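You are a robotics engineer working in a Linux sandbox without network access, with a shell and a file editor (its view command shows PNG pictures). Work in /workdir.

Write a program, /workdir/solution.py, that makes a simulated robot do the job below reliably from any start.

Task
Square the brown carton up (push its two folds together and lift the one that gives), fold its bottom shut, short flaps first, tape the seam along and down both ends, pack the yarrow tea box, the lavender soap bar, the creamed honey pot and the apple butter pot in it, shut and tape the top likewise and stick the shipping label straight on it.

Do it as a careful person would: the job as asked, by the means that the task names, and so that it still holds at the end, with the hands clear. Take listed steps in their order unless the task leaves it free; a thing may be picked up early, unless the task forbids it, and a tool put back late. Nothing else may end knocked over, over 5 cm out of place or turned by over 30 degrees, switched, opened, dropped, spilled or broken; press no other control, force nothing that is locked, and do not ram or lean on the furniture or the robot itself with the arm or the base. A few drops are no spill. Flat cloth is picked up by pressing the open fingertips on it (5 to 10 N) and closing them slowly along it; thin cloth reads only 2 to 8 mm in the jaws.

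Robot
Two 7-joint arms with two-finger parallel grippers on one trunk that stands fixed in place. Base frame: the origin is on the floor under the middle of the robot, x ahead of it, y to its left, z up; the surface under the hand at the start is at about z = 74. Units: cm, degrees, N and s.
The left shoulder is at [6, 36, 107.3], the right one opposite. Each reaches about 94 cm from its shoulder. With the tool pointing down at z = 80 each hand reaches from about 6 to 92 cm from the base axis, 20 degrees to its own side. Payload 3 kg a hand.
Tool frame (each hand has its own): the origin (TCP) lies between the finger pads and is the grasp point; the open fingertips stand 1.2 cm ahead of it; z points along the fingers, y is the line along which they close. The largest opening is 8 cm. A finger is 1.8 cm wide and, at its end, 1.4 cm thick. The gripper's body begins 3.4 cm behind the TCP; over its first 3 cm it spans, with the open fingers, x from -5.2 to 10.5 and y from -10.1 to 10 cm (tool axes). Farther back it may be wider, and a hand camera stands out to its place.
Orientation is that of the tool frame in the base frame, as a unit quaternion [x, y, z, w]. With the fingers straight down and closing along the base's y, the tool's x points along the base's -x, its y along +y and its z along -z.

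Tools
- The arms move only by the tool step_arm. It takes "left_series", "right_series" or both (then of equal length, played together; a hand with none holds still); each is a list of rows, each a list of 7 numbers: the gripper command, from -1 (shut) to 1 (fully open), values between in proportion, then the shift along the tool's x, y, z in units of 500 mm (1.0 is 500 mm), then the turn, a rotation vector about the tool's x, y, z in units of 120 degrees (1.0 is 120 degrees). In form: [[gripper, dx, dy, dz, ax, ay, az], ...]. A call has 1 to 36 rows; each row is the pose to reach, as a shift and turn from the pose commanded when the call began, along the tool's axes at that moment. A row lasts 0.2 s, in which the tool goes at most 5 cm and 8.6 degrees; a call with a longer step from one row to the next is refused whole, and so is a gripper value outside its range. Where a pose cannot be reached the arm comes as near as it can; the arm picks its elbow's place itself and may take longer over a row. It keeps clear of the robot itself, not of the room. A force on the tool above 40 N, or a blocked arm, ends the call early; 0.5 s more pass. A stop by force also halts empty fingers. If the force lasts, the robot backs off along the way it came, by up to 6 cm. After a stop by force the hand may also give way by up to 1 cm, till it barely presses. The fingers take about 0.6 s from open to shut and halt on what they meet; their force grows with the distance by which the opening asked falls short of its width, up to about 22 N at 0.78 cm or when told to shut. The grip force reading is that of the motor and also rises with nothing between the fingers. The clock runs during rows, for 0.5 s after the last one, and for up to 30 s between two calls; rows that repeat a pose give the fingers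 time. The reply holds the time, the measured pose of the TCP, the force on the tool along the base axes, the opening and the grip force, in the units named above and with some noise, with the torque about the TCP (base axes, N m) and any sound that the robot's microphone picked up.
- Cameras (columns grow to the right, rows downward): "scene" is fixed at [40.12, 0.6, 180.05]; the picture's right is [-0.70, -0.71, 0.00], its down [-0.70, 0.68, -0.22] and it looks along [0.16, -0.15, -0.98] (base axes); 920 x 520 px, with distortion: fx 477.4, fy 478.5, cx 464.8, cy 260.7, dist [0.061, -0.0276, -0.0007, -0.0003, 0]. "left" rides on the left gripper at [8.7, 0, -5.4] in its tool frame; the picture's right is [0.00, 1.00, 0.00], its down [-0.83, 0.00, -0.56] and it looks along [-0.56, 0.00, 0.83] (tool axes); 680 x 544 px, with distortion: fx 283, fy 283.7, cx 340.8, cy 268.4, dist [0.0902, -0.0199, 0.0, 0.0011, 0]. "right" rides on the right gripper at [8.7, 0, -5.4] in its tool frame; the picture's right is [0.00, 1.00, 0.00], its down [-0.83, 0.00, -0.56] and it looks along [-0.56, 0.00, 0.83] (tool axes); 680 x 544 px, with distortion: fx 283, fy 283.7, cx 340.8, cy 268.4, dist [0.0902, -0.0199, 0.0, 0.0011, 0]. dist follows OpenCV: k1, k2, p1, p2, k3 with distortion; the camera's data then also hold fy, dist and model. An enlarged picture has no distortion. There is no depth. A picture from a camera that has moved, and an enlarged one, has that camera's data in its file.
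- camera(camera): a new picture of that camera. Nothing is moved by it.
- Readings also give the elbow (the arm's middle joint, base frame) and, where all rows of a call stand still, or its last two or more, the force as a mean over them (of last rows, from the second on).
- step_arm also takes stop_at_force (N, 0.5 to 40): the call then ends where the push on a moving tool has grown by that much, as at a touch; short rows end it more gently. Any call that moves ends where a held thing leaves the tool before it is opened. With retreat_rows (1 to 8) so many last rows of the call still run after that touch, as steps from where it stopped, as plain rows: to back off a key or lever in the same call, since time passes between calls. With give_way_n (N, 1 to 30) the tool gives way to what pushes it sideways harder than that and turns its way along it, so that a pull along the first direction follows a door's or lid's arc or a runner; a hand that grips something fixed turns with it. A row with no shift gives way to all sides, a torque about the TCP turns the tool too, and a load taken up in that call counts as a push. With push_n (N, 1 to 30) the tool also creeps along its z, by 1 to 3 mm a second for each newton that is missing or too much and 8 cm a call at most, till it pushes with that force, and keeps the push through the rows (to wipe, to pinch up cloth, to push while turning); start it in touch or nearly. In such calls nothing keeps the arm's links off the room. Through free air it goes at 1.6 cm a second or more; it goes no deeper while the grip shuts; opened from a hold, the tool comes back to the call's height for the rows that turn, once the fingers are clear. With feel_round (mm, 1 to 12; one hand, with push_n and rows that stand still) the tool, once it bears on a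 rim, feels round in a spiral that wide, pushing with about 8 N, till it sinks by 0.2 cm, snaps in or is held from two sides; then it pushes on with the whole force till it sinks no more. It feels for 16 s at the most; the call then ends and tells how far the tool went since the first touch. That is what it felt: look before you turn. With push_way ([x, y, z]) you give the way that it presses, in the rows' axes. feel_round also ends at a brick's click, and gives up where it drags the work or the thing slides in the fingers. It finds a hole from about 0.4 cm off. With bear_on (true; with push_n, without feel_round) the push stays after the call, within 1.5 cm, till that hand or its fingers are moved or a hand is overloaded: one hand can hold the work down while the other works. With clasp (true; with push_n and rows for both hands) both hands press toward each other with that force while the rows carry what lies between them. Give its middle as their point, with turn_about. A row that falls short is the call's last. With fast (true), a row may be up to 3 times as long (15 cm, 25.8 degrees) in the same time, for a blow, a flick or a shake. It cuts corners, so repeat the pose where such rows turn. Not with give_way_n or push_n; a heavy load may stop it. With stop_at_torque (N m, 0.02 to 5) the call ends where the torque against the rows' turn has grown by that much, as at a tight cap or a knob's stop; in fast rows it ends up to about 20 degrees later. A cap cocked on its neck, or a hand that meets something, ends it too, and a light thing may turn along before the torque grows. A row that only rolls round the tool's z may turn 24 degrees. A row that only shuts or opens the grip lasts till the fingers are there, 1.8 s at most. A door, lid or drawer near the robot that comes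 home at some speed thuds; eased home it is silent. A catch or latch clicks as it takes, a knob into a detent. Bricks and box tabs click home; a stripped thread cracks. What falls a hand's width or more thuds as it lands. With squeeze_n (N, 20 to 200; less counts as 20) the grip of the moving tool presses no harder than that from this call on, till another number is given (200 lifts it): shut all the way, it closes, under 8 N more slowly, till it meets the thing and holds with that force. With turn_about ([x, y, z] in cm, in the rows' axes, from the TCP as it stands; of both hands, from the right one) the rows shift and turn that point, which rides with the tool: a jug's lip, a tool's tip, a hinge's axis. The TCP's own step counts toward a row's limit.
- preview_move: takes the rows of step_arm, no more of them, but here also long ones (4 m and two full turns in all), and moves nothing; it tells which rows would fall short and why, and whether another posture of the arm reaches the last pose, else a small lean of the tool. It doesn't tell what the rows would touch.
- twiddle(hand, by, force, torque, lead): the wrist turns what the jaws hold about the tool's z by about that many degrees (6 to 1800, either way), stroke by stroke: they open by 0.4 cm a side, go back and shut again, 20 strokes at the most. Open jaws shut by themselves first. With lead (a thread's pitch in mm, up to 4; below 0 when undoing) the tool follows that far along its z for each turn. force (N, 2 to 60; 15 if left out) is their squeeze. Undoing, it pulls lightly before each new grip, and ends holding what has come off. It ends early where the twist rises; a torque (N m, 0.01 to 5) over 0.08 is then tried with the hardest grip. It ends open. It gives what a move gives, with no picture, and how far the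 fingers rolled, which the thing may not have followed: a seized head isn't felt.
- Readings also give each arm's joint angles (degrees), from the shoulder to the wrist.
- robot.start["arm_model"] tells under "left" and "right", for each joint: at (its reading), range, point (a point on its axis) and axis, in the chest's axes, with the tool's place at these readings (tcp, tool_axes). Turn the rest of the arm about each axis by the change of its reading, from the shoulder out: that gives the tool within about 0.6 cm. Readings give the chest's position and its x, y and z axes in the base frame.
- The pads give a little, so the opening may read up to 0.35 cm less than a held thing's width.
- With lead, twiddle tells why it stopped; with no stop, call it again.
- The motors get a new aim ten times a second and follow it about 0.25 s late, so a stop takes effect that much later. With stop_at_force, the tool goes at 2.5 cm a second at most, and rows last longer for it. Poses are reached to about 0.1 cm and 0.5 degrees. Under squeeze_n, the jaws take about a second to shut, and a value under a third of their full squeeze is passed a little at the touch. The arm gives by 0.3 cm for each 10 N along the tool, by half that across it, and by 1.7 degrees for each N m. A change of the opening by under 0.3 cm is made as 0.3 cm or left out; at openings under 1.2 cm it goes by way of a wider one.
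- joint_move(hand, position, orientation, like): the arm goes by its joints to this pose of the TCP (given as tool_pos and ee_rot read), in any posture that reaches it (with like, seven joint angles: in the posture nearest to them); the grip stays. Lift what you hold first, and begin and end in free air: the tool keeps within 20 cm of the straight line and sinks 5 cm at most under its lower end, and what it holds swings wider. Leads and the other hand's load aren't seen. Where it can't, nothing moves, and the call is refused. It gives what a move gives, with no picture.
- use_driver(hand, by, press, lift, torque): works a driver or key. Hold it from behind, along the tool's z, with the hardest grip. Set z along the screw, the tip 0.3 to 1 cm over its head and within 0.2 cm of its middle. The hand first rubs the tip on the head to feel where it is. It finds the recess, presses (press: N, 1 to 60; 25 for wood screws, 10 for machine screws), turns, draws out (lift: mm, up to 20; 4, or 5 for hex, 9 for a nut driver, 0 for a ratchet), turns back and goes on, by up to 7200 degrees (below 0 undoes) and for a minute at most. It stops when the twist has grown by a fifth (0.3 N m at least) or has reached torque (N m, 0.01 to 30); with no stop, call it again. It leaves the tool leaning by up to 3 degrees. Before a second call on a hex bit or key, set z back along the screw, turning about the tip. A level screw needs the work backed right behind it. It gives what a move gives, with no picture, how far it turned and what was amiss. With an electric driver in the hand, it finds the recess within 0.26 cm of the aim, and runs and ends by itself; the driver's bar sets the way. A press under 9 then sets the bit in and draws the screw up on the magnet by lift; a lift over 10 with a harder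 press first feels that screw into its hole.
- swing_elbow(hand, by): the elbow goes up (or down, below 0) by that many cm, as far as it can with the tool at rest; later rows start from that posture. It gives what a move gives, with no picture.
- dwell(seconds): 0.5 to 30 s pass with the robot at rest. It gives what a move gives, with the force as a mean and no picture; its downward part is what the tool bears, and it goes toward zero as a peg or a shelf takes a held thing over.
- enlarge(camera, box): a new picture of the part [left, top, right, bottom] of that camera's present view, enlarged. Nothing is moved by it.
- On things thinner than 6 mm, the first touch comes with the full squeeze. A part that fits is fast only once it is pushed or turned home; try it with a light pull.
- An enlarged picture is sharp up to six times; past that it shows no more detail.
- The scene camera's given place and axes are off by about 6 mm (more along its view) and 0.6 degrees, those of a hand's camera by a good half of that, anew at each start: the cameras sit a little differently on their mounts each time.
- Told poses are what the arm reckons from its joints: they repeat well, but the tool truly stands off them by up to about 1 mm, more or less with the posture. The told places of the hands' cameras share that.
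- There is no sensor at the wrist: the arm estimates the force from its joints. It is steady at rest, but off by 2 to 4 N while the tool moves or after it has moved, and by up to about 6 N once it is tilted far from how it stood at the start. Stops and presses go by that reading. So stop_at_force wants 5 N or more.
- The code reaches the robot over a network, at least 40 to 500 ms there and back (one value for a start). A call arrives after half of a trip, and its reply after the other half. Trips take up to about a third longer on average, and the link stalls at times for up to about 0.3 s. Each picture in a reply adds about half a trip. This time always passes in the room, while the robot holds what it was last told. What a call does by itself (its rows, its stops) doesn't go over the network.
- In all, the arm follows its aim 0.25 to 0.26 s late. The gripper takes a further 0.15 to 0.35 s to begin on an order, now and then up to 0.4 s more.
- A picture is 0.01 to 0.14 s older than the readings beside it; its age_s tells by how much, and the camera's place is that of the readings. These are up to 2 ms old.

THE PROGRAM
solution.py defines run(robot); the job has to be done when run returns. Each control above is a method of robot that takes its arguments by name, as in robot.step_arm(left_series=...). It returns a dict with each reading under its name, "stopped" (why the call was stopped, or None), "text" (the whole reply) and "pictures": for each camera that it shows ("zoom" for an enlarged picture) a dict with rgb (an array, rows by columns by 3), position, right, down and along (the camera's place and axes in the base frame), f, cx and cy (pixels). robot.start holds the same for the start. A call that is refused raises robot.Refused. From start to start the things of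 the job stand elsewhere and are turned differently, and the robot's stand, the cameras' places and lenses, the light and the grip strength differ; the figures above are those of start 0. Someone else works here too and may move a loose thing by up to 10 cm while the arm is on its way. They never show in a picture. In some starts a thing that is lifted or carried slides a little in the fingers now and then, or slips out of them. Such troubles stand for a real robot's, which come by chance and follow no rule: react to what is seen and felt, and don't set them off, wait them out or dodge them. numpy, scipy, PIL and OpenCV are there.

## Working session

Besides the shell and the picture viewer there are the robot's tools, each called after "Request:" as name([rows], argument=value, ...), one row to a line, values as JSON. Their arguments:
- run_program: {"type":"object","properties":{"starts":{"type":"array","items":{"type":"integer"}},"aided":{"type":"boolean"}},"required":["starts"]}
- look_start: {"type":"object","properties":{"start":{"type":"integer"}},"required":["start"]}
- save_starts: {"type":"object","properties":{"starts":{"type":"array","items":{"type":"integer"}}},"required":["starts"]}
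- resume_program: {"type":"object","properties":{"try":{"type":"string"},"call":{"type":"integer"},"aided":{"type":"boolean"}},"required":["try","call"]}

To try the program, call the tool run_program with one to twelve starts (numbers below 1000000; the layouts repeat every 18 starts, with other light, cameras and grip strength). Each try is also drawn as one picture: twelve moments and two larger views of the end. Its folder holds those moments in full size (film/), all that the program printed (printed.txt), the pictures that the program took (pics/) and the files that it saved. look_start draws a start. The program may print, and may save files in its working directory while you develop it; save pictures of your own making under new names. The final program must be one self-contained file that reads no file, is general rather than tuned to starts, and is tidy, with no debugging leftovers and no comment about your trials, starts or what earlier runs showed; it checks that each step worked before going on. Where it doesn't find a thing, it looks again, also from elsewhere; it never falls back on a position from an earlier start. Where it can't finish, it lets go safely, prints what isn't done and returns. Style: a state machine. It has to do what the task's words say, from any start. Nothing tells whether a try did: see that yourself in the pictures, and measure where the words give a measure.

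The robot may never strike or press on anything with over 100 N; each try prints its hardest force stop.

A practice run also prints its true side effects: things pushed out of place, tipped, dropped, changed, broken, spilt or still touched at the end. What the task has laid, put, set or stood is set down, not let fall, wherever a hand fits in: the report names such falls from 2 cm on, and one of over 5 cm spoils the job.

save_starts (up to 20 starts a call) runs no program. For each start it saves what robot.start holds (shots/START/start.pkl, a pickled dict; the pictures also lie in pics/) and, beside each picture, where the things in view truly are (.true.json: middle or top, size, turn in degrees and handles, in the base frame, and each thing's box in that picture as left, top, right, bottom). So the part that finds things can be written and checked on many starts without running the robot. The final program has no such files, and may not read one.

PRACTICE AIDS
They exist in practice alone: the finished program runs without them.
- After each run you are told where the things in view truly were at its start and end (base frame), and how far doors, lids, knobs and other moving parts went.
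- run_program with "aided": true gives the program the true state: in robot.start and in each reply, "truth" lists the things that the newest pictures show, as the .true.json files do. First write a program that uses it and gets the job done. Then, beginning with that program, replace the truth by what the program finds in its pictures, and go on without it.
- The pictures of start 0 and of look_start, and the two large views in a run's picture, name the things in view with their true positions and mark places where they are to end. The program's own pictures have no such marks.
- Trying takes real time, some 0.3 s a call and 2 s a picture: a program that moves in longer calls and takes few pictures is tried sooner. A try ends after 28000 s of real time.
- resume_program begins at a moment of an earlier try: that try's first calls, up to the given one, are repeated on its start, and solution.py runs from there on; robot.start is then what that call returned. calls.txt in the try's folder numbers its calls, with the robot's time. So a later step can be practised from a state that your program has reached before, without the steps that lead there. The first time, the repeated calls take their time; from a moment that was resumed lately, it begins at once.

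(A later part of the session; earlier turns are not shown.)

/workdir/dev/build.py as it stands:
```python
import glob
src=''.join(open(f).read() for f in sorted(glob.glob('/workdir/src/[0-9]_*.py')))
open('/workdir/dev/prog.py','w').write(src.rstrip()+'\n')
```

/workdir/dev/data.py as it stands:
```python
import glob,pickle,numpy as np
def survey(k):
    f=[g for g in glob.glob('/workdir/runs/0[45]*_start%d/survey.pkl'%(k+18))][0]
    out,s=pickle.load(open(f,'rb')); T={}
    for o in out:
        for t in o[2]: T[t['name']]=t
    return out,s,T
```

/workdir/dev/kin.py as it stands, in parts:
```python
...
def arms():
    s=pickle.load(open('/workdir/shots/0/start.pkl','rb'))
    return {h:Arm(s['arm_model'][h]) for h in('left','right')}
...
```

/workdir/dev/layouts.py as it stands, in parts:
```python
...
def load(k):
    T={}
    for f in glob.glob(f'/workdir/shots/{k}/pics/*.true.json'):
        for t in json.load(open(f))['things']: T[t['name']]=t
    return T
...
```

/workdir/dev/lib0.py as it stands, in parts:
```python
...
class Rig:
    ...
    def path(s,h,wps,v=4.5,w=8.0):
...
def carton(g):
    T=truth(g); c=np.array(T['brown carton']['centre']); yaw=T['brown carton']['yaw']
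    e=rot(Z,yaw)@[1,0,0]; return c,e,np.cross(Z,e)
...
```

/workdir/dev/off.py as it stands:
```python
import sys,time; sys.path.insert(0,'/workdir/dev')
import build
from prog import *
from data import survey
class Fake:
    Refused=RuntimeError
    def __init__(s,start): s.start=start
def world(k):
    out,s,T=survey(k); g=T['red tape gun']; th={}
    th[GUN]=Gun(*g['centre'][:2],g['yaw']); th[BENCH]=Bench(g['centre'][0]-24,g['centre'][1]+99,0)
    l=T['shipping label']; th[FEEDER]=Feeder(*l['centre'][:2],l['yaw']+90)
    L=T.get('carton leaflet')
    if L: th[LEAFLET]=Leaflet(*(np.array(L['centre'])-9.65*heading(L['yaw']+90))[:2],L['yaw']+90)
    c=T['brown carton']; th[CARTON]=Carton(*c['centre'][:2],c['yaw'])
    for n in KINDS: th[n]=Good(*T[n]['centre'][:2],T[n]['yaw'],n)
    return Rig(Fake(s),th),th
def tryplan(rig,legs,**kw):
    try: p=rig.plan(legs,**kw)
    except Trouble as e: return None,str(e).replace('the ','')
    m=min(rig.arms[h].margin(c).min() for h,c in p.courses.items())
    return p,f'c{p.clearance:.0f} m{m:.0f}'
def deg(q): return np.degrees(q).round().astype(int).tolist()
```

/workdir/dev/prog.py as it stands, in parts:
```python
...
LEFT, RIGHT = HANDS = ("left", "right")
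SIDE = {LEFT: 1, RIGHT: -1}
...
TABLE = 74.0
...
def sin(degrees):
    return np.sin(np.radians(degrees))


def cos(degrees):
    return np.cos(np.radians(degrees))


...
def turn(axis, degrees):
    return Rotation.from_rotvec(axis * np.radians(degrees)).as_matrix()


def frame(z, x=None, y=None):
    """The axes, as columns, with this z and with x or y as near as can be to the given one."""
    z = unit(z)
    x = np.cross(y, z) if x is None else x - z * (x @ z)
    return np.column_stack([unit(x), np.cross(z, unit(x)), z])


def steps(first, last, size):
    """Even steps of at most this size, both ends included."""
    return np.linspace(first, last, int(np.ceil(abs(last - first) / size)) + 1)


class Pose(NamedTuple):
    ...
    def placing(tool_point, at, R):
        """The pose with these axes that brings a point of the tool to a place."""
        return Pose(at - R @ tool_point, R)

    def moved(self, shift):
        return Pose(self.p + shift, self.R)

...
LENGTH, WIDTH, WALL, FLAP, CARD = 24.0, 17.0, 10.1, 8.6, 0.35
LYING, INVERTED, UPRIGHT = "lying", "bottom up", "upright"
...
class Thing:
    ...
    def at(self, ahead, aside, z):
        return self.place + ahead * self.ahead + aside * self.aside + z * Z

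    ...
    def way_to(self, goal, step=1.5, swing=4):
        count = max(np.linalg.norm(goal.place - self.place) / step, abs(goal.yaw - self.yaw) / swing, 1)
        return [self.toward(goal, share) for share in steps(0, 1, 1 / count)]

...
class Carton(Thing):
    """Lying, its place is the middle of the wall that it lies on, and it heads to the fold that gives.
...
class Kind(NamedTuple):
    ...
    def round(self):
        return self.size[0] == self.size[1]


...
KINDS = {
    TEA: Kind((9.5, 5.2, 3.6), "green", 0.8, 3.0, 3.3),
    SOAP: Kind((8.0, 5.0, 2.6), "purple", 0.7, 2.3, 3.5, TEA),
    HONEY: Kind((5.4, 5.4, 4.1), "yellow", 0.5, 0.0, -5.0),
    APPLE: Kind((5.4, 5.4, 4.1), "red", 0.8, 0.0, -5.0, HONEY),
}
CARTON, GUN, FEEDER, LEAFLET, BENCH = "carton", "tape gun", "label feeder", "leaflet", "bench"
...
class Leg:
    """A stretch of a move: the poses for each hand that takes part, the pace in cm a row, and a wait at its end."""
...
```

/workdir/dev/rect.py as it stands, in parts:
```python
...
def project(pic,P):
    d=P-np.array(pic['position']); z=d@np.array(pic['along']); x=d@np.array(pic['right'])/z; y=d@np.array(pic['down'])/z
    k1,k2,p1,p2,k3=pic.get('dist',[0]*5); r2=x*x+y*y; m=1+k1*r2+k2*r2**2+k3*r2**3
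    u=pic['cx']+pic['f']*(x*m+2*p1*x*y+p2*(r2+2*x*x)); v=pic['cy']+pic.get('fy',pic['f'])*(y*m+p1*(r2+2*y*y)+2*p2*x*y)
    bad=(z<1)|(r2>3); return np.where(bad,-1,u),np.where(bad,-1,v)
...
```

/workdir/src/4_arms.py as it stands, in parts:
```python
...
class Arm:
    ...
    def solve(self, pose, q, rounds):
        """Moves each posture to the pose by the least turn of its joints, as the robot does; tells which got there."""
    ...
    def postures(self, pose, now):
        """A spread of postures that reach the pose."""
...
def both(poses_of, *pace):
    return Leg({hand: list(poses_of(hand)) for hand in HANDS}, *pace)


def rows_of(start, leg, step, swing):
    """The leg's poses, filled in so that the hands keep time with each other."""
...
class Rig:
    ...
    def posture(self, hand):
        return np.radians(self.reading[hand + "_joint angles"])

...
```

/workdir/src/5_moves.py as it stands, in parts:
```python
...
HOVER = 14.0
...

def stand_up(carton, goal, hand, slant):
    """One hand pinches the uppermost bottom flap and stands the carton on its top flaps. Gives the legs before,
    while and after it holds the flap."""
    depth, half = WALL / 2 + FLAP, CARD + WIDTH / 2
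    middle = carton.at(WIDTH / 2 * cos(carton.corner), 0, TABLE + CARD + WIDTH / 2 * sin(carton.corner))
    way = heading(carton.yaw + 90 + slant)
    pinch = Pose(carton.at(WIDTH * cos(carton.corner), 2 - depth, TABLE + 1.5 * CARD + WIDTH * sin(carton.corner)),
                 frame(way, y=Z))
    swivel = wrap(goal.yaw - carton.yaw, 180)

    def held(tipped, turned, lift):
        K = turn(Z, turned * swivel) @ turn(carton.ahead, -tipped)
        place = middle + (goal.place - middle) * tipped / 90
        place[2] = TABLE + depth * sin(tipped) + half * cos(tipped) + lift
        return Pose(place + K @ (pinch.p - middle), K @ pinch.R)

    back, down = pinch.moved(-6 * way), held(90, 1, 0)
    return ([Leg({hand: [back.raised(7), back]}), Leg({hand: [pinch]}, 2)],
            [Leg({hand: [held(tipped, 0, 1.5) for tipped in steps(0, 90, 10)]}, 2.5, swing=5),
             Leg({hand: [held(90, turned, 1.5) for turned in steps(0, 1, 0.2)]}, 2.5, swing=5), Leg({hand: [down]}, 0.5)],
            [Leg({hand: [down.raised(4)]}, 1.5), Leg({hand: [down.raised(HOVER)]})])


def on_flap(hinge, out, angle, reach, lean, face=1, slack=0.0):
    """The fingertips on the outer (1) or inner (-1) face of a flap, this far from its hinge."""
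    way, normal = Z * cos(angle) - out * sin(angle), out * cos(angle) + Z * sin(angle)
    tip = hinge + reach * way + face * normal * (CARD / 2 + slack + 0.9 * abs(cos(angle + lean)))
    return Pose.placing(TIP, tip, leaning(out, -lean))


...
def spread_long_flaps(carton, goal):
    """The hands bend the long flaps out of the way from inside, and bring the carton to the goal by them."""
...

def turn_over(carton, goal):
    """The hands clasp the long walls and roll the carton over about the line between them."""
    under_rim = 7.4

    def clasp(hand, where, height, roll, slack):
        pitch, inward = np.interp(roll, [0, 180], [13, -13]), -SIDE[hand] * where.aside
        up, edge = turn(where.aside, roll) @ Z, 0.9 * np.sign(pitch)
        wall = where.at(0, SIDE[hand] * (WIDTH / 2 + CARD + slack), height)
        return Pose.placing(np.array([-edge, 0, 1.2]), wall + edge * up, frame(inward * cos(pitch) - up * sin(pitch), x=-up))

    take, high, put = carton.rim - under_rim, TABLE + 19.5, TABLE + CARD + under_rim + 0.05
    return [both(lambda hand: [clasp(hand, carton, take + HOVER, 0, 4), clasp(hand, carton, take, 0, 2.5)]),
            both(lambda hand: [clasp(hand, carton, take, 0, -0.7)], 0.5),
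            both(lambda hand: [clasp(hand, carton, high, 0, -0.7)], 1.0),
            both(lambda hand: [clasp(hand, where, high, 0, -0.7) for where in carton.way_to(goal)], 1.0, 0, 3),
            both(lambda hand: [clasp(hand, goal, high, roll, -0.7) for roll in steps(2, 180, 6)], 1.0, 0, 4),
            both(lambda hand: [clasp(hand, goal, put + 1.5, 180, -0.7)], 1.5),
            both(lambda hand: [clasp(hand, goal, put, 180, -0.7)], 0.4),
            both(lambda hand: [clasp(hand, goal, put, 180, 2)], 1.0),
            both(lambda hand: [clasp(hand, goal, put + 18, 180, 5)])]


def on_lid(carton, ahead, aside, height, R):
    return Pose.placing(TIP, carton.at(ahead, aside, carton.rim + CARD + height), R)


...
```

```bash
cd /workdir; cat > /tmp/v.py <<'E'
import sys; sys.path.insert(0,'/workdir/dev')
from data import *
import cv2
out,s,T=survey(int(sys.argv[1]))
ims=[o[1]['rgb'][:,:,::-1] for o in out]
cv2.imwrite('/tmp/m.jpg',np.vstack([np.hstack(ims[:2]),np.hstack(ims[2:])]))
for k,v in T.items(): print(k,{a:b for a,b in v.items() if a not in('name','box')})
print({k:v for k,v in out[0][1].items() if k!='rgb'})
E
python3 /tmp/v.py 11; ls runs/048_start11 runs/048_start11/pics | head -30; ls shots | head -50
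```

```text
brown carton {'centre': [58.7, -9.7, 74.2], 'size': [24.0, 10.1, 0.4], 'yaw': -85.0, 'tilt': 0, 'foot_top_z': [74.0, 74.3]}
yarrow tea box {'centre': [61.8, 33.3, 75.8], 'size': [9.5, 5.2, 3.6], 'yaw': 178.0, 'tilt': 0, 'foot_top_z': [74.0, 77.6]}
brown carton inside {'top': [54.3, -10.1, 82.8], 'size': [22.8, 15.8], 'yaw': -85.0}
lavender soap bar {'centre': [71.1, 12.4, 75.3], 'size': [8.0, 5.0, 2.6], 'yaw': 124.0, 'tilt': 0, 'foot_top_z': [74.0, 76.6]}
creamed honey pot {'centre': [52.0, 14.6, 76.0], 'size': [5.4, 5.4, 4.1], 'yaw': 72.0, 'tilt': 0, 'foot_top_z': [74.0, 78.1]}
apple butter pot {'centre': [50.4, 30.9, 76.0], 'size': [5.4, 5.4, 4.1], 'yaw': 98.0, 'tilt': 0, 'foot_top_z': [74.0, 78.1]}
shipping label {'centre': [85.3, 16.8, 81.5], 'size': [7.6, 11.4, 0.0], 'yaw': -74.0, 'tilt': 0, 'foot_top_z': [81.4, 81.6]}
red tape gun {'centre': [65.4, -54.6, 76.9], 'size': [30.7, 12.5, 5.8], 'yaw': 10.0, 'tilt': 0, 'foot_top_z': [74.0, 79.8], 'handles': [[56.5, -57.9, 76.9]]}
label feeder {'centre': [87.8, 17.5, 77.7], 'size': [12.0, 11.8, 7.5], 'yaw': -74.0, 'tilt': 0, 'foot_top_z': [74.0, 81.5]}
brown carton right top flap {'centre': [69.3, -29.4, 74.5], 'handles': [[72.8, -29.2, 74.5]], 'moves': 'turns', 'axis': [0.08, -1.0, 0.03], 'pivot': [65.0, -29.8, 74.5], 'now': -0.0, 'shut_open': [90.0, 0.0]}
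brown carton right wall {'centre': [60.4, -30.2, 74.5], 'moves': 'turns', 'axis': [-1.0, -0.08, 0.0], 'pivot': [59.7, -21.7, 74.3], 'now': 2.0, 'shut_open': [90.0, 0.0]}
brown carton left top flap {'centre': [67.4, -5.5, 74.9], 'handles': [[70.9, -5.2, 74.9]], 'moves': 'turns', 'axis': [-0.08, 1.0, -0.03], 'pivot': [63.1, -5.9, 74.9], 'now': 0.0, 'shut_open': [90.0, 0.0]}
brown carton back top flap {'centre': [69.4, -25.9, 75.2], 'handles': [[72.9, -25.6, 75.2]], 'moves': 'turns', 'axis': [-0.08, 1.0, 0.0], 'pivot': [65.1, -26.3, 75.2], 'now': 0.0, 'shut_open': [90.0, 0.0]}
brown carton back wall {'centre': [60.1, -26.7, 75.2], 'moves': 'turns', 'axis': [-1.0, -0.08, 0.0], 'pivot': [61.1, -38.6, 75.0], 'now': 178.0, 'shut_open': [90.0, 0.0]}
brown carton left wall {'centre': [58.4, -6.2, 74.9], 'moves': 'turns', 'axis': [-1.0, -0.08, 0.0], 'pivot': [59.1, -14.7, 75.0], 'now': 2.0, 'shut_open': [90.0, 0.0]}
brown carton right bottom flap {'centre': [51.4, -30.9, 74.5], 'handles': [[47.7, -28.5, 74.4]], 'moves': 'turns', 'axis': [-0.08, 1.0, -0.03], 'pivot': [55.7, -30.5, 74.5], 'now': -0.0, 'shut_open': [90.0, 0.0]}
brown carton back bottom flap {'centre': [50.7, -27.4, 75.2], 'handles': [[47.6, -31.6, 75.2]], 'moves': 'turns', 'axis': [0.08, -1.0, 0.0], 'pivot': [55.0, -27.1, 75.2], 'now': 0.0, 'shut_open': [90.0, 0.0]}
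brown carton front top flap {'centre': [68.1, -9.0, 74.2], 'handles': [[71.5, -8.7, 74.2]], 'moves': 'turns', 'axis': [0.08, -1.0, 0.0], 'pivot': [63.8, -9.3, 74.2], 'now': 0.0, 'shut_open': [90.0, 0.0]}
{'position': array([ 60.97,  16.  , 120.28]), 'right': array([1.4e-03, 1.0e+00, 5.0e-04]), 'down': array([ 0.9777, -0.0014,  0.2097]), 'along': array([ 2.097e-01,  2.000e-04, -9.777e-01]), 'f': 283.0, 'cx': 340.8, 'cy': 268.4, 'fy': 283.7, 'dist': array([ 0.0902, -0.0199,  0.    ,  0.0011,  0.    ]), 'model': 'radial', 'age_s': 0.038}
runs/048_start11:
a.pkl
a.png
a_z.pkl
a_z.png
b0.pkl
b0.png
b0_z.pkl
b0_z.png
b1.pkl
b1.png
b1_z.pkl
b1_z.png
b2.pkl
b2.png
b2_z.pkl
b2_z.png
b3.pkl
b3.png
b3_z.pkl
b3_z.png
b4.pkl
b4.png
b4_z.pkl
b4_z.png
c.pkl
c.png
c_z.pkl
c_z.png
calls.txt
0
1
10
11
12
13
14
15
16
17
2
3
4
5
6
7
8
9
```

View /tmp/m.jpg

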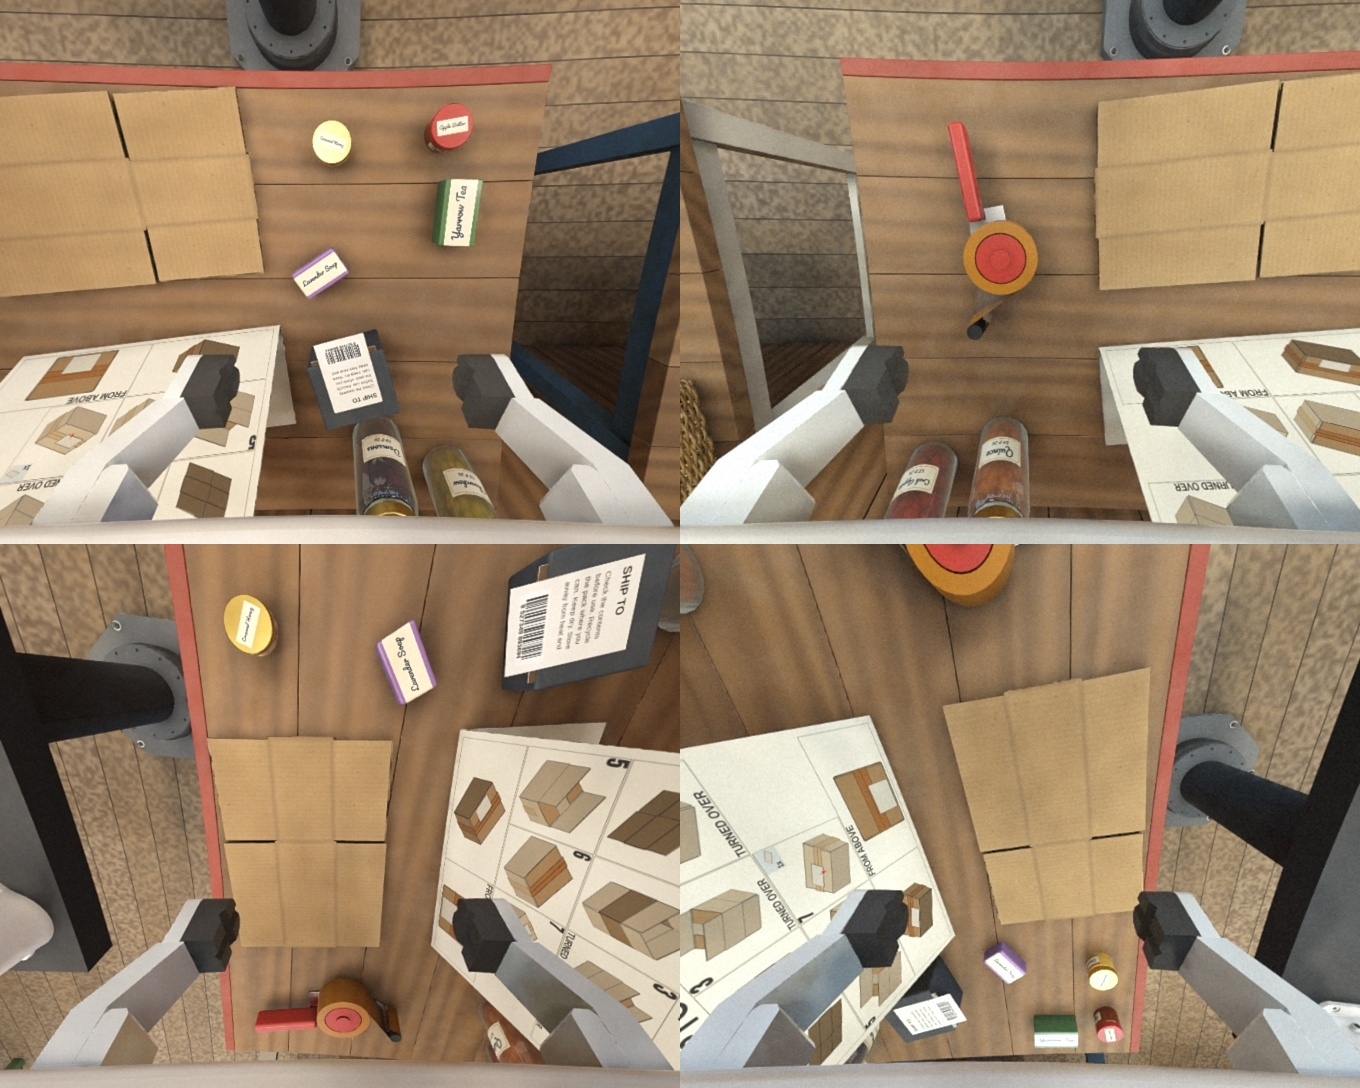

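```bash
cd /workdir; python3 - <<'E'
import re
s=open('src/5_moves.py').read()
s=s.replace("def stand_up(carton, goal, hand, slant):","def stand_up(carton, goal, hand, slant, side):")
s=s.replace("                 frame(way, y=Z))\n    swivel","                 frame(way, y=side * Z))\n    swivel")
s=s.replace("back, down = pinch.moved(-6 * way)","back, down = pinch.moved(-5 * way)")
open('src/5_moves.py','w').write(s)
E
cat > /tmp/t.py <<'E'
import sys; sys.path.insert(0,'/workdir/dev')
from off import *
for k in range(18):
    out,s,T=survey(k); print(k,T['red tape gun']['foot_top_z'],s['chest position'],T.get('carton leaflet',{}).get('centre'),T.get('carton leaflet',{}).get('yaw'),T['shipping label']['centre'],T['shipping label']['yaw'])
rig,th=world(11)
for n in list(KINDS)+[LEAFLET,FEEDER,GUN,CARTON]: del th[n]
for (x,y) in ((50,-36),(56,-41),(56,-26),(65,-36),(65,-26),(56,-18)):
  for hand in HANDS:
    for side in (1,-1):
      row=[]
      for slant in (-45,-30,-15,0,15,30,45):
        c=Carton(x,y,-90,LYING,92); g=Carton(max(54,x-2),-22,60,INVERTED,90)
        p,m=tryplan(rig,sum(stand_up(c,g,hand,slant,side),[]),other_rests=True); row.append(m if p else '-')
      print(x,y,hand,side,row)
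E
python3 /tmp/t.py
```

```text
0 [74.0, 79.8] [0.01, 0.01, 107.29] None None [77.0, 5.0, 81.5] -57.0
1 [74.0, 79.8] [-0.0, 0.01, 107.29] [91.0, -26.4, 87.3] -93.0 [74.9, 18.7, 81.5] -59.0
2 [74.0, 79.8] [0.01, -0.0, 107.3] [95.0, -31.5, 87.3] -86.0 [74.2, 11.6, 81.5] -92.0
3 [74.0, 79.8] [-0.01, -0.01, 107.3] None None [70.0, 5.0, 81.5] -64.0
4 [74.0, 79.8] [-0.01, 0.01, 107.31] [82.0, -25.4, 87.3] -105.0 [72.2, 26.2, 81.5] -112.0
5 [74.0, 79.8] [-0.01, -0.02, 107.29] None None [89.0, 8.6, 81.5] -98.0
6 [74.0, 79.8] [0.01, -0.0, 107.29] None None [81.3, 7.9, 81.5] -96.0
7 [74.0, 79.8] [0.01, -0.02, 107.31] None None [82.2, 20.4, 81.5] -97.0
8 [74.0, 79.8] [0.01, -0.01, 107.32] [90.9, -30.0, 87.3] -90.0 [73.0, 8.0, 81.5] -90.0
9 [74.0, 79.8] [-0.01, -0.0, 107.29] None None [78.2, 6.3, 81.5] -92.0
10 [74.0, 79.8] [-0.0, 0.01, 107.28] None None [77.3, 21.2, 81.5] -92.0
11 [74.0, 79.8] [-0.01, 0.02, 107.29] None None [85.3, 16.8, 81.5] -74.0
12 [74.0, 79.8] [-0.0, -0.01, 107.31] [90.9, -30.0, 87.3] -90.0 [73.0, 8.0, 81.5] -90.0
13 [74.0, 79.8] [0.01, 0.0, 107.31] [90.9, -20.0, 87.3] -90.0 [73.0, 18.0, 81.5] -90.0
14 [74.0, 79.8] [0.0, 0.01, 107.29] None None [75.8, 11.6, 81.5] -83.0
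15 [74.0, 79.8] [-0.01, 0.02, 107.3] None None [84.3, 13.4, 81.5] -76.0
16 [74.0, 79.8] [-0.01, -0.01, 107.3] [89.1, -16.3, 87.3] -96.0 [83.3, 17.6, 81.5] -61.0
17 [74.0, 79.8] [-0.01, 0.01, 107.31] [89.6, -23.4, 87.3] -97.0 [73.6, 12.8, 81.5] -121.0Traceback (most recent call last):
  File "/tmp/t.py", line 6, in <module>
    for n in list(KINDS)+[LEAFLET,FEEDER,GUN,CARTON]: del th[n]
                                                          ~~^^^
KeyError: 'leaflet'
```

```bash
cd /workdir; cat dev/layouts.py | head -20; python3 - <<'E'
import json,glob
for k in range(18):
    L=None
    for f in glob.glob(f'/workdir/shots/{k}/pics/*.true.json'):
        d=json.load(open(f)); d=d if isinstance(d,list) else d.get('things',d)
        for t in d:
            if isinstance(t,dict) and t.get('name')=='carton leaflet': L=t
    print(k,L and (L['centre'],L['yaw'],L['size']))
E
```

```text
import json,glob,numpy as np,cv2,pickle
def load(k):
    T={}
    for f in glob.glob(f'/workdir/shots/{k}/pics/*.true.json'):
        for t in json.load(open(f))['things']: T[t['name']]=t
    return T
if __name__=='__main__':
    tiles=[]
    for k in range(18):
        T=load(k); S=2.9; im=np.full((270,400,3),255,np.uint8)
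        def px(x,y): return (int((45-y)*S),int((120-x)*S))
        def rect(c,s,yaw,col):
            a=np.radians(yaw); e=np.array([np.cos(a),np.sin(a)]); f=np.array([-e[1],e[0]])
            P=[np.array(c[:2])+e*i*s[0]/2+f*j*s[1]/2 for i,j in((1,1),(1,-1),(-1,-1),(-1,1))]
            cv2.polylines(im,[np.array([px(*p) for p in P])],True,col,1,cv2.LINE_AA)
        for x in range(30,121,10): cv2.line(im,px(x,45),px(x,-95),(225,225,225) if x!=60 else (170,170,170))
        for y in range(-90,41,10): cv2.line(im,px(30,y),px(120,y),(225,225,225) if y else (170,170,170))
        row=[k]
        for n,t in T.items():
            if n=='brown carton':
0 None
1 None
2 None
3 None
4 None
5 None
6 None
7 None
8 None
9 None
10 ([89.2, -14.9, 87.3], -81.0, [42.0, 19.3, 26.5])
11 None
12 None
13 ([90.9, -20.0, 87.3], -90.0, [42.0, 19.3, 26.5])
14 None
15 None
16 ([89.1, -16.3, 87.3], -96.0, [42.0, 19.3, 26.5])
17 None
```

```bash
cd /workdir; sed -i '3,4d' /tmp/t.py; sed -i 's/del th\[n\]/th.pop(n,0)/' /tmp/t.py; python3 /tmp/t.py
```

```text
50 -36 left 1 ['-', '-', '-', '-', '-', '-', '-']
50 -36 left -1 ['-', '-', '-', '-', '-', '-', '-']
50 -36 right 1 ['-', '-', '-', '-', '-', '-', '-']
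50 -36 right -1 ['-', '-', '-', '-', '-', '-', '-']
56 -41 left 1 ['-', '-', '-', '-', '-', '-', '-']
56 -41 left -1 ['-', '-', '-', '-', '-', '-', '-']
56 -41 right 1 ['-', '-', '-', '-', '-', '-', 'c19 m10']
56 -41 right -1 ['-', '-', '-', '-', '-', '-', 'c11 m3']
56 -26 left 1 ['-', '-', '-', '-', '-', '-', '-']
56 -26 left -1 ['-', '-', '-', '-', '-', '-', '-']
56 -26 right 1 ['-', '-', '-', '-', '-', '-', '-']
56 -26 right -1 ['c16 m19', 'c19 m7', '-', '-', '-', '-', '-']
65 -36 left 1 ['-', '-', '-', '-', '-', '-', '-']
65 -36 left -1 ['-', '-', '-', '-', '-', '-', '-']
65 -36 right 1 ['-', '-', '-', '-', 'c19 m3', 'c20 m10', 'c19 m17']
65 -36 right -1 ['-', 'c20 m12', 'c19 m4', '-', '-', '-', '-']
65 -26 left 1 ['-', '-', '-', '-', '-', '-', '-']
65 -26 left -1 ['-', '-', '-', '-', '-', '-', '-']
65 -26 right 1 ['-', '-', '-', '-', '-', 'c19 m6', 'c20 m13']
65 -26 right -1 ['-', 'c19 m18', 'c19 m12', 'c20 m4', '-', '-', '-']
56 -18 left 1 ['-', '-', '-', '-', '-', '-', '-']
56 -18 left -1 ['-', '-', '-', '-', '-', '-', '-']
56 -18 right 1 ['-', '-', '-', '-', '-', '-', '-']
56 -18 right -1 ['c15 m29', 'c18 m19', 'c20 m9', '-', '-', '-', '-']
```

```bash
cd /workdir; cat > /tmp/t.py <<'E'
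import sys; sys.path.insert(0,'/workdir/dev')
from off import *
rig,th=world(11)
for n in list(KINDS)+[LEAFLET,FEEDER,GUN,CARTON]: th.pop(n,0)
print(deg(rig.arms[LEFT].low),deg(rig.arms[LEFT].high))
for (x,y) in ((50,-36),(56,-41),(56,-26),(65,-36),(65,-26),(56,-10)):
  for hand in (LEFT,):
    for side in (1,-1):
      row=[]
      for slant in (-30,-15,0,15):
        c=Carton(x,y,-90,LYING,92); g=Carton(max(54,x-2),-22,60,INVERTED,90)
        legs=sum(stand_up(c,g,hand,slant,side),[])
        whole=Leg({hand:[p for l in legs for p in l.poses[hand]]}); path=rows_of({hand:whole.poses[hand][0]},whole,5,12)[hand]
        arm=rig.arms[hand]; q=arm.postures(path[0],rig.posture(hand)); n0=len(q); i=0
        for i,p in enumerate(path):
            if not len(q): break
            q,ok=arm.solve(p,q,5); q=q[ok]
        row.append((n0,i,len(path)-1,len(q)))
      print(x,y,hand,side,row)
E
python3 /tmp/t.py
```

```text
[-164, -99, -164, 6, -164, -33, -209] [164, 99, 164, 174, 164, 179, 119]
50 -36 left 1 [(16, 20, 23, 0), (12, 19, 24, 0), (12, 14, 23, 0), (12, 13, 24, 0)]
50 -36 left -1 [(13, 14, 23, 0), (9, 15, 24, 0), (10, 14, 23, 0), (11, 13, 24, 0)]
56 -41 left 1 [(13, 20, 23, 0), (10, 19, 24, 0), (12, 14, 23, 0), (0, 0, 24, 0)]
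56 -41 left -1 [(10, 14, 23, 0), (9, 15, 24, 0), (8, 13, 23, 0), (0, 0, 24, 0)]
56 -26 left 1 [(11, 20, 23, 0), (15, 19, 24, 0), (15, 14, 23, 0), (12, 14, 24, 0)]
56 -26 left -1 [(5, 14, 23, 0), (13, 15, 24, 0), (11, 14, 23, 0), (12, 13, 24, 0)]
65 -36 left 1 [(10, 14, 23, 0), (10, 14, 24, 0), (13, 11, 23, 0), (0, 0, 24, 0)]
65 -36 left -1 [(10, 12, 23, 0), (10, 13, 24, 0), (8, 11, 23, 0), (0, 0, 24, 0)]
65 -26 left 1 [(9, 14, 23, 0), (14, 14, 24, 0), (13, 12, 23, 0), (13, 12, 24, 0)]
65 -26 left -1 [(7, 12, 23, 0), (14, 13, 24, 0), (10, 12, 23, 0), (12, 12, 24, 0)]
56 -10 left 1 [(11, 20, 23, 0), (15, 19, 24, 0), (14, 14, 23, 0), (14, 14, 24, 0)]
56 -10 left -1 [(8, 13, 23, 0), (14, 17, 24, 0), (13, 14, 23, 0), (11, 14, 24, 0)]
```

```bash
cd /workdir; python3 - <<'E'
s=open('src/5_moves.py').read()
a=s.index("def stand_up("); b=s.index("def on_flap(")
new='''def roll(start, take, goal, put, half, angle, pitches):
    """The hands clasp two walls at the height `take`, lift the carton, roll it away from the robot about the line
    between them, and set it down at the height `put`. Start and goal are the middle of that line, and head across it."""
    def clasp(hand, where, height, rolled, slack):
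        pitch, inward = np.interp(rolled, [0, angle], pitches), -SIDE[hand] * where.aside
        up, edge = turn(where.aside, rolled) @ Z, 0.9 * np.clip(pitch / 3, -1, 1)
        wall = where.at(0, SIDE[hand] * (half + CARD + slack), height)
        return Pose.placing(np.array([-edge, 0, 1.2]), wall + edge * up, frame(inward * cos(pitch) - up * sin(pitch), x=-up))

    high = TABLE + 20
    return [both(lambda hand: [clasp(hand, start, take + HOVER, 0, 4), clasp(hand, start, take, 0, 2.5)]),
            both(lambda hand: [clasp(hand, start, take, 0, -0.7)], 0.5),
            both(lambda hand: [clasp(hand, start, high, 0, -0.7)], 1.0),
            both(lambda hand: [clasp(hand, where, high, 0, -0.7) for where in start.way_to(goal)], 1.0, 0, 3),
            both(lambda hand: [clasp(hand, goal, high, rolled, -0.7) for rolled in steps(0, angle, 6)], 1.0, 0, 4),
            both(lambda hand: [clasp(hand, goal, put + 1.5, angle, -0.7)], 1.5),
            both(lambda hand: [clasp(hand, goal, put, angle, -0.7)], 0.4),
            both(lambda hand: [clasp(hand, goal, put, angle, 2)], 1.0),
            both(lambda hand: [clasp(hand, goal, put + 18, angle, 5)])]


def stand_up(carton, goal):
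    """The lying carton is clasped by its short walls and stood on its top flaps."""
    up_the_wall = 12.0
    start = Thing(*carton.at(up_the_wall * cos(carton.corner), 0, 0)[:2], carton.yaw + 90)
    end = Thing(*goal.at(0, WIDTH / 2 - up_the_wall, 0)[:2], goal.yaw - 90)
    return roll(start, TABLE + CARD + up_the_wall * sin(carton.corner), end, TABLE + FLAP + WALL / 2 + 0.05, LENGTH / 2, 90, (6, 0))


def turn_over(carton, goal):
    """The carton is clasped by its long walls and stood on its taped bottom."""
    under_rim = 7.4
    return roll(carton, carton.rim - under_rim, goal, TABLE + CARD + under_rim + 0.05, WIDTH / 2, 180, (13, -13))


'''
s=s[:a]+new+s[b:]
a=s.index("def turn_over(carton, goal):\n    \"\"\"The hands clasp the long"); b=s.index("def on_lid(")
s=s[:a]+s[b:]
open('src/5_moves.py','w').write(s)
E
cat > /tmp/t.py <<'E'
import sys; sys.path.insert(0,'/workdir/dev')
from off import *
rig,th=world(11)
for n in list(KINDS)+[LEAFLET,FEEDER,GUN,CARTON]: th.pop(n,0)
for (x,y) in ((50,-36),(56,-41),(56,-26),(65,-36),(65,-26)):
      row=[]
      for gy in (90,75,60,50):
        c=Carton(x,y,-90,LYING,92); g=Carton(max(52,x-2),-22,gy,INVERTED,90)
        p,m=tryplan(rig,stand_up(c,g),opening=6); row.append(m)
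      print(x,y,row)
for x,y in ((52,-22),(56,-25),(63,-15),(63,-22)):
    print(x,y,[tryplan(rig,spread_long_flaps(Carton(x,y,a,INVERTED,90),Carton(x,y,55,INVERTED,90)))[1] for a in (90,80,70,60)])
E
python3 /tmp/t.py
```

```text
50 -36 ['c9 m27', 'c9 m27', 'c10 m19', 'left arm does not reach']
56 -41 ['c9 m22', 'c9 m22', 'c9 m19', 'left arm does not reach']
56 -26 ['c9 m24', 'c9 m24', 'c9 m22', 'left arm does not reach']
65 -36 ['c10 m19', 'c9 m27', 'left arm does not reach', 'left arm does not reach']
65 -26 ['c8 m20', 'c8 m20', 'left arm does not reach', 'left arm does not reach']
52 -22 ['c4 m36', 'c5 m27', 'c5 m38', 'c5 m39']
56 -25 ['c4 m34', 'c4 m35', 'c5 m36', 'c5 m37']
63 -15 ['c3 m20', 'c4 m20', 'c5 m30', 'c5 m42']
63 -22 ['c3 m15', 'c4 m30', 'c4 m31', 'c5 m31']
```

```bash
cd /workdir
cat > /tmp/c.py <<'E'
import sys; sys.path.insert(0,'/workdir/dev')
from data import *
from rect import project
import cv2
rows=[]
for name,size in (('red tape gun',17),('shipping label',11),('yarrow tea box',7),('lavender soap bar',7),('creamed honey pot',5),('apple butter pot',5)):
    row=[]
    for k in (0,3,5,8,13,17):
        out,s,T=survey(k); t=T[name]; pic=out[1 if 'gun' in name else 0][1]
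        a=np.radians(t['yaw']); e=np.array([np.cos(a),np.sin(a),0]); f=np.array([-e[1],e[0],0]); c=np.array(t['centre']); c[2]=t['foot_top_z'][1]
        U,V=np.meshgrid(np.linspace(-size,size,200),np.linspace(size*.7,-size*.7,140))
        u,v=project(pic,c+U[...,None]*e+V[...,None]*f)
        row.append(cv2.remap(pic['rgb'][:,:,::-1].copy(),u.astype('f4'),v.astype('f4'),cv2.INTER_CUBIC))
    rows.append(np.hstack(row))
cv2.imwrite('/tmp/m.jpg',np.vstack(rows))
E
python3 /tmp/c.py
```

```text
(no output)
```

View /tmp/m.jpg

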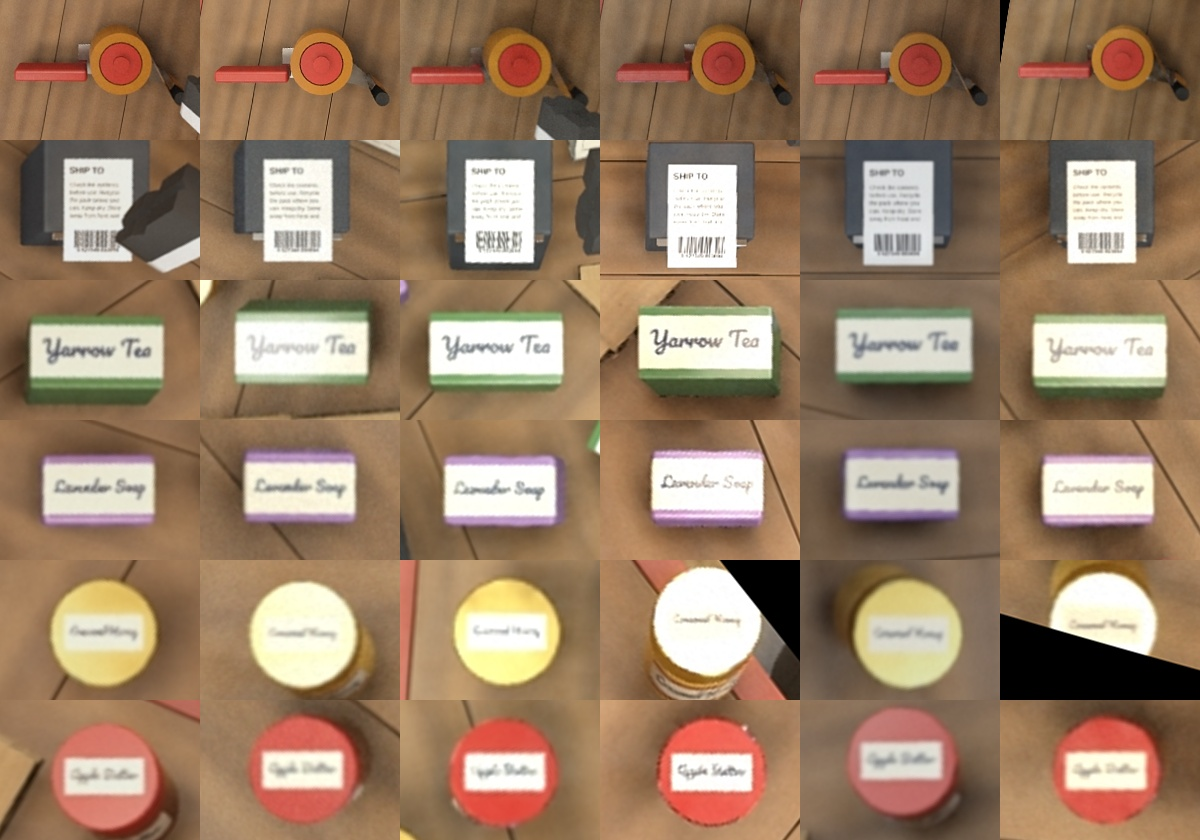

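```bash
cd /workdir; cat > /tmp/c.py <<'E'
import sys; sys.path.insert(0,'/workdir/dev')
from data import *
from rect import project
import cv2
from collections import defaultdict
S=defaultdict(list)
for k in range(18):
    out,s,T=survey(k)
    def P(name,u,v,z=None):
        t=T[name]; a=np.radians(t['yaw']); e=np.array([np.cos(a),np.sin(a),0]); f=np.array([-e[1],e[0],0]); c=np.array(t['centre']); c[2]=z or t['foot_top_z'][1]; return c+u*e+v*f
    g=T['red tape gun']['centre']
    pts={'handle':P('red tape gun',-9,-1.7,78.4),'hub':P('red tape gun',3.7,3,79.8),'roll':P('red tape gun',3.7,5.4,79.3),'label':P('shipping label',2.5,4.5),'feeder':P('shipping label',5,3),
     'teaband':P('yarrow tea box',3,1.4),'tea':P('yarrow tea box',0,2.3),'soap':P('lavender soap bar',0,2.2),'honey':P('creamed honey pot',0,1.8),'apple':P('apple butter pot',0,1.8),
     'card':P('brown carton',10,2,75),'strip':np.array([g[0]-23,g[1]+10,74]),'wood':np.array([g[0]-8,g[1]+8,74])}
    for i,(h,pic,tr,pose) in enumerate(out):
        lab=cv2.cvtColor(cv2.blur(pic['rgb'],(3,3)).astype('f4')/255,cv2.COLOR_RGB2Lab)
        for n,p in pts.items():
            u,v=project(pic,p)
            if 5<u<675 and 5<v<330: S[n].append(lab[int(v+.5),int(u+.5)])
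for n,a in S.items():
    a=np.array(a); H=np.degrees(np.arctan2(a[:,2],a[:,1])); C=np.hypot(a[:,1],a[:,2]); print(n.ljust(8),len(a),*[l+str(np.percentile(x,[0,8,50,92,100]).round().astype(int).tolist()) for l,x in zip('LabHC',[*a.T,H,C])])
E
python3 /tmp/c.py
```

```text
teaband  35 L[58, 81, 94, 100, 100] a[-11, -7, -2, 0, 1] b[0, 3, 10, 21, 25] H[89, 90, 105, 117, 153] C[0, 4, 11, 21, 26]
tea      36 L[40, 44, 56, 84, 94] a[-23, -21, -16, -4, 1] b[12, 14, 21, 27, 29] H[88, 105, 124, 136, 139] C[14, 16, 26, 33, 37]
soap     33 L[28, 41, 59, 78, 93] a[2, 9, 19, 24, 29] b[-19, -15, -9, 1, 12] H[-43, -39, -28, 5, 68] C[5, 12, 21, 28, 32]
honey    33 L[51, 58, 83, 100, 100] a[-11, -8, -1, 6, 10] b[0, 2, 44, 55, 58] H[-36, 44, 91, 109, 114] C[0, 2, 44, 55, 58]
apple    29 L[41, 47, 56, 65, 80] a[15, 31, 43, 55, 60] b[13, 19, 30, 41, 45] H[27, 32, 35, 37, 39] C[20, 35, 53, 68, 75]
handle   18 L[47, 48, 52, 57, 58] a[31, 32, 42, 48, 56] b[17, 19, 28, 33, 42] H[28, 30, 33, 35, 37] C[36, 38, 50, 58, 70]
hub      20 L[34, 35, 39, 47, 49] a[38, 39, 43, 51, 52] b[24, 26, 30, 37, 40] H[32, 34, 35, 36, 38] C[46, 47, 53, 63, 66]
roll     20 L[43, 45, 52, 59, 60] a[14, 15, 17, 22, 27] b[38, 39, 46, 53, 55] H[62, 65, 69, 72, 72] C[41, 42, 49, 57, 62]
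card     54 L[44, 47, 57, 69, 78] a[2, 4, 7, 11, 15] b[20, 21, 27, 32, 37] H[65, 71, 76, 80, 86] C[20, 21, 28, 33, 39]
strip    24 L[34, 44, 48, 56, 59] a[4, 15, 27, 31, 36] b[14, 17, 22, 26, 32] H[35, 36, 40, 55, 75] C[15, 24, 35, 39, 48]
wood     24 L[36, 37, 44, 52, 54] a[4, 5, 8, 11, 16] b[15, 18, 20, 24, 29] H[61, 64, 69, 74, 75] C[16, 19, 21, 26, 32]
label    23 L[84, 87, 95, 100, 100] a[-5, -3, 0, 2, 4] b[-1, 0, 4, 13, 16] H[-124, 0, 95, 132, 163] C[0, 0, 5, 13, 16]
feeder   25 L[25, 27, 33, 40, 43] a[-2, -2, 0, 1, 2] b[-6, -3, -1, 3, 4] H[-162, -134, -50, 110, 178] C[0, 1, 2, 5, 6]
```

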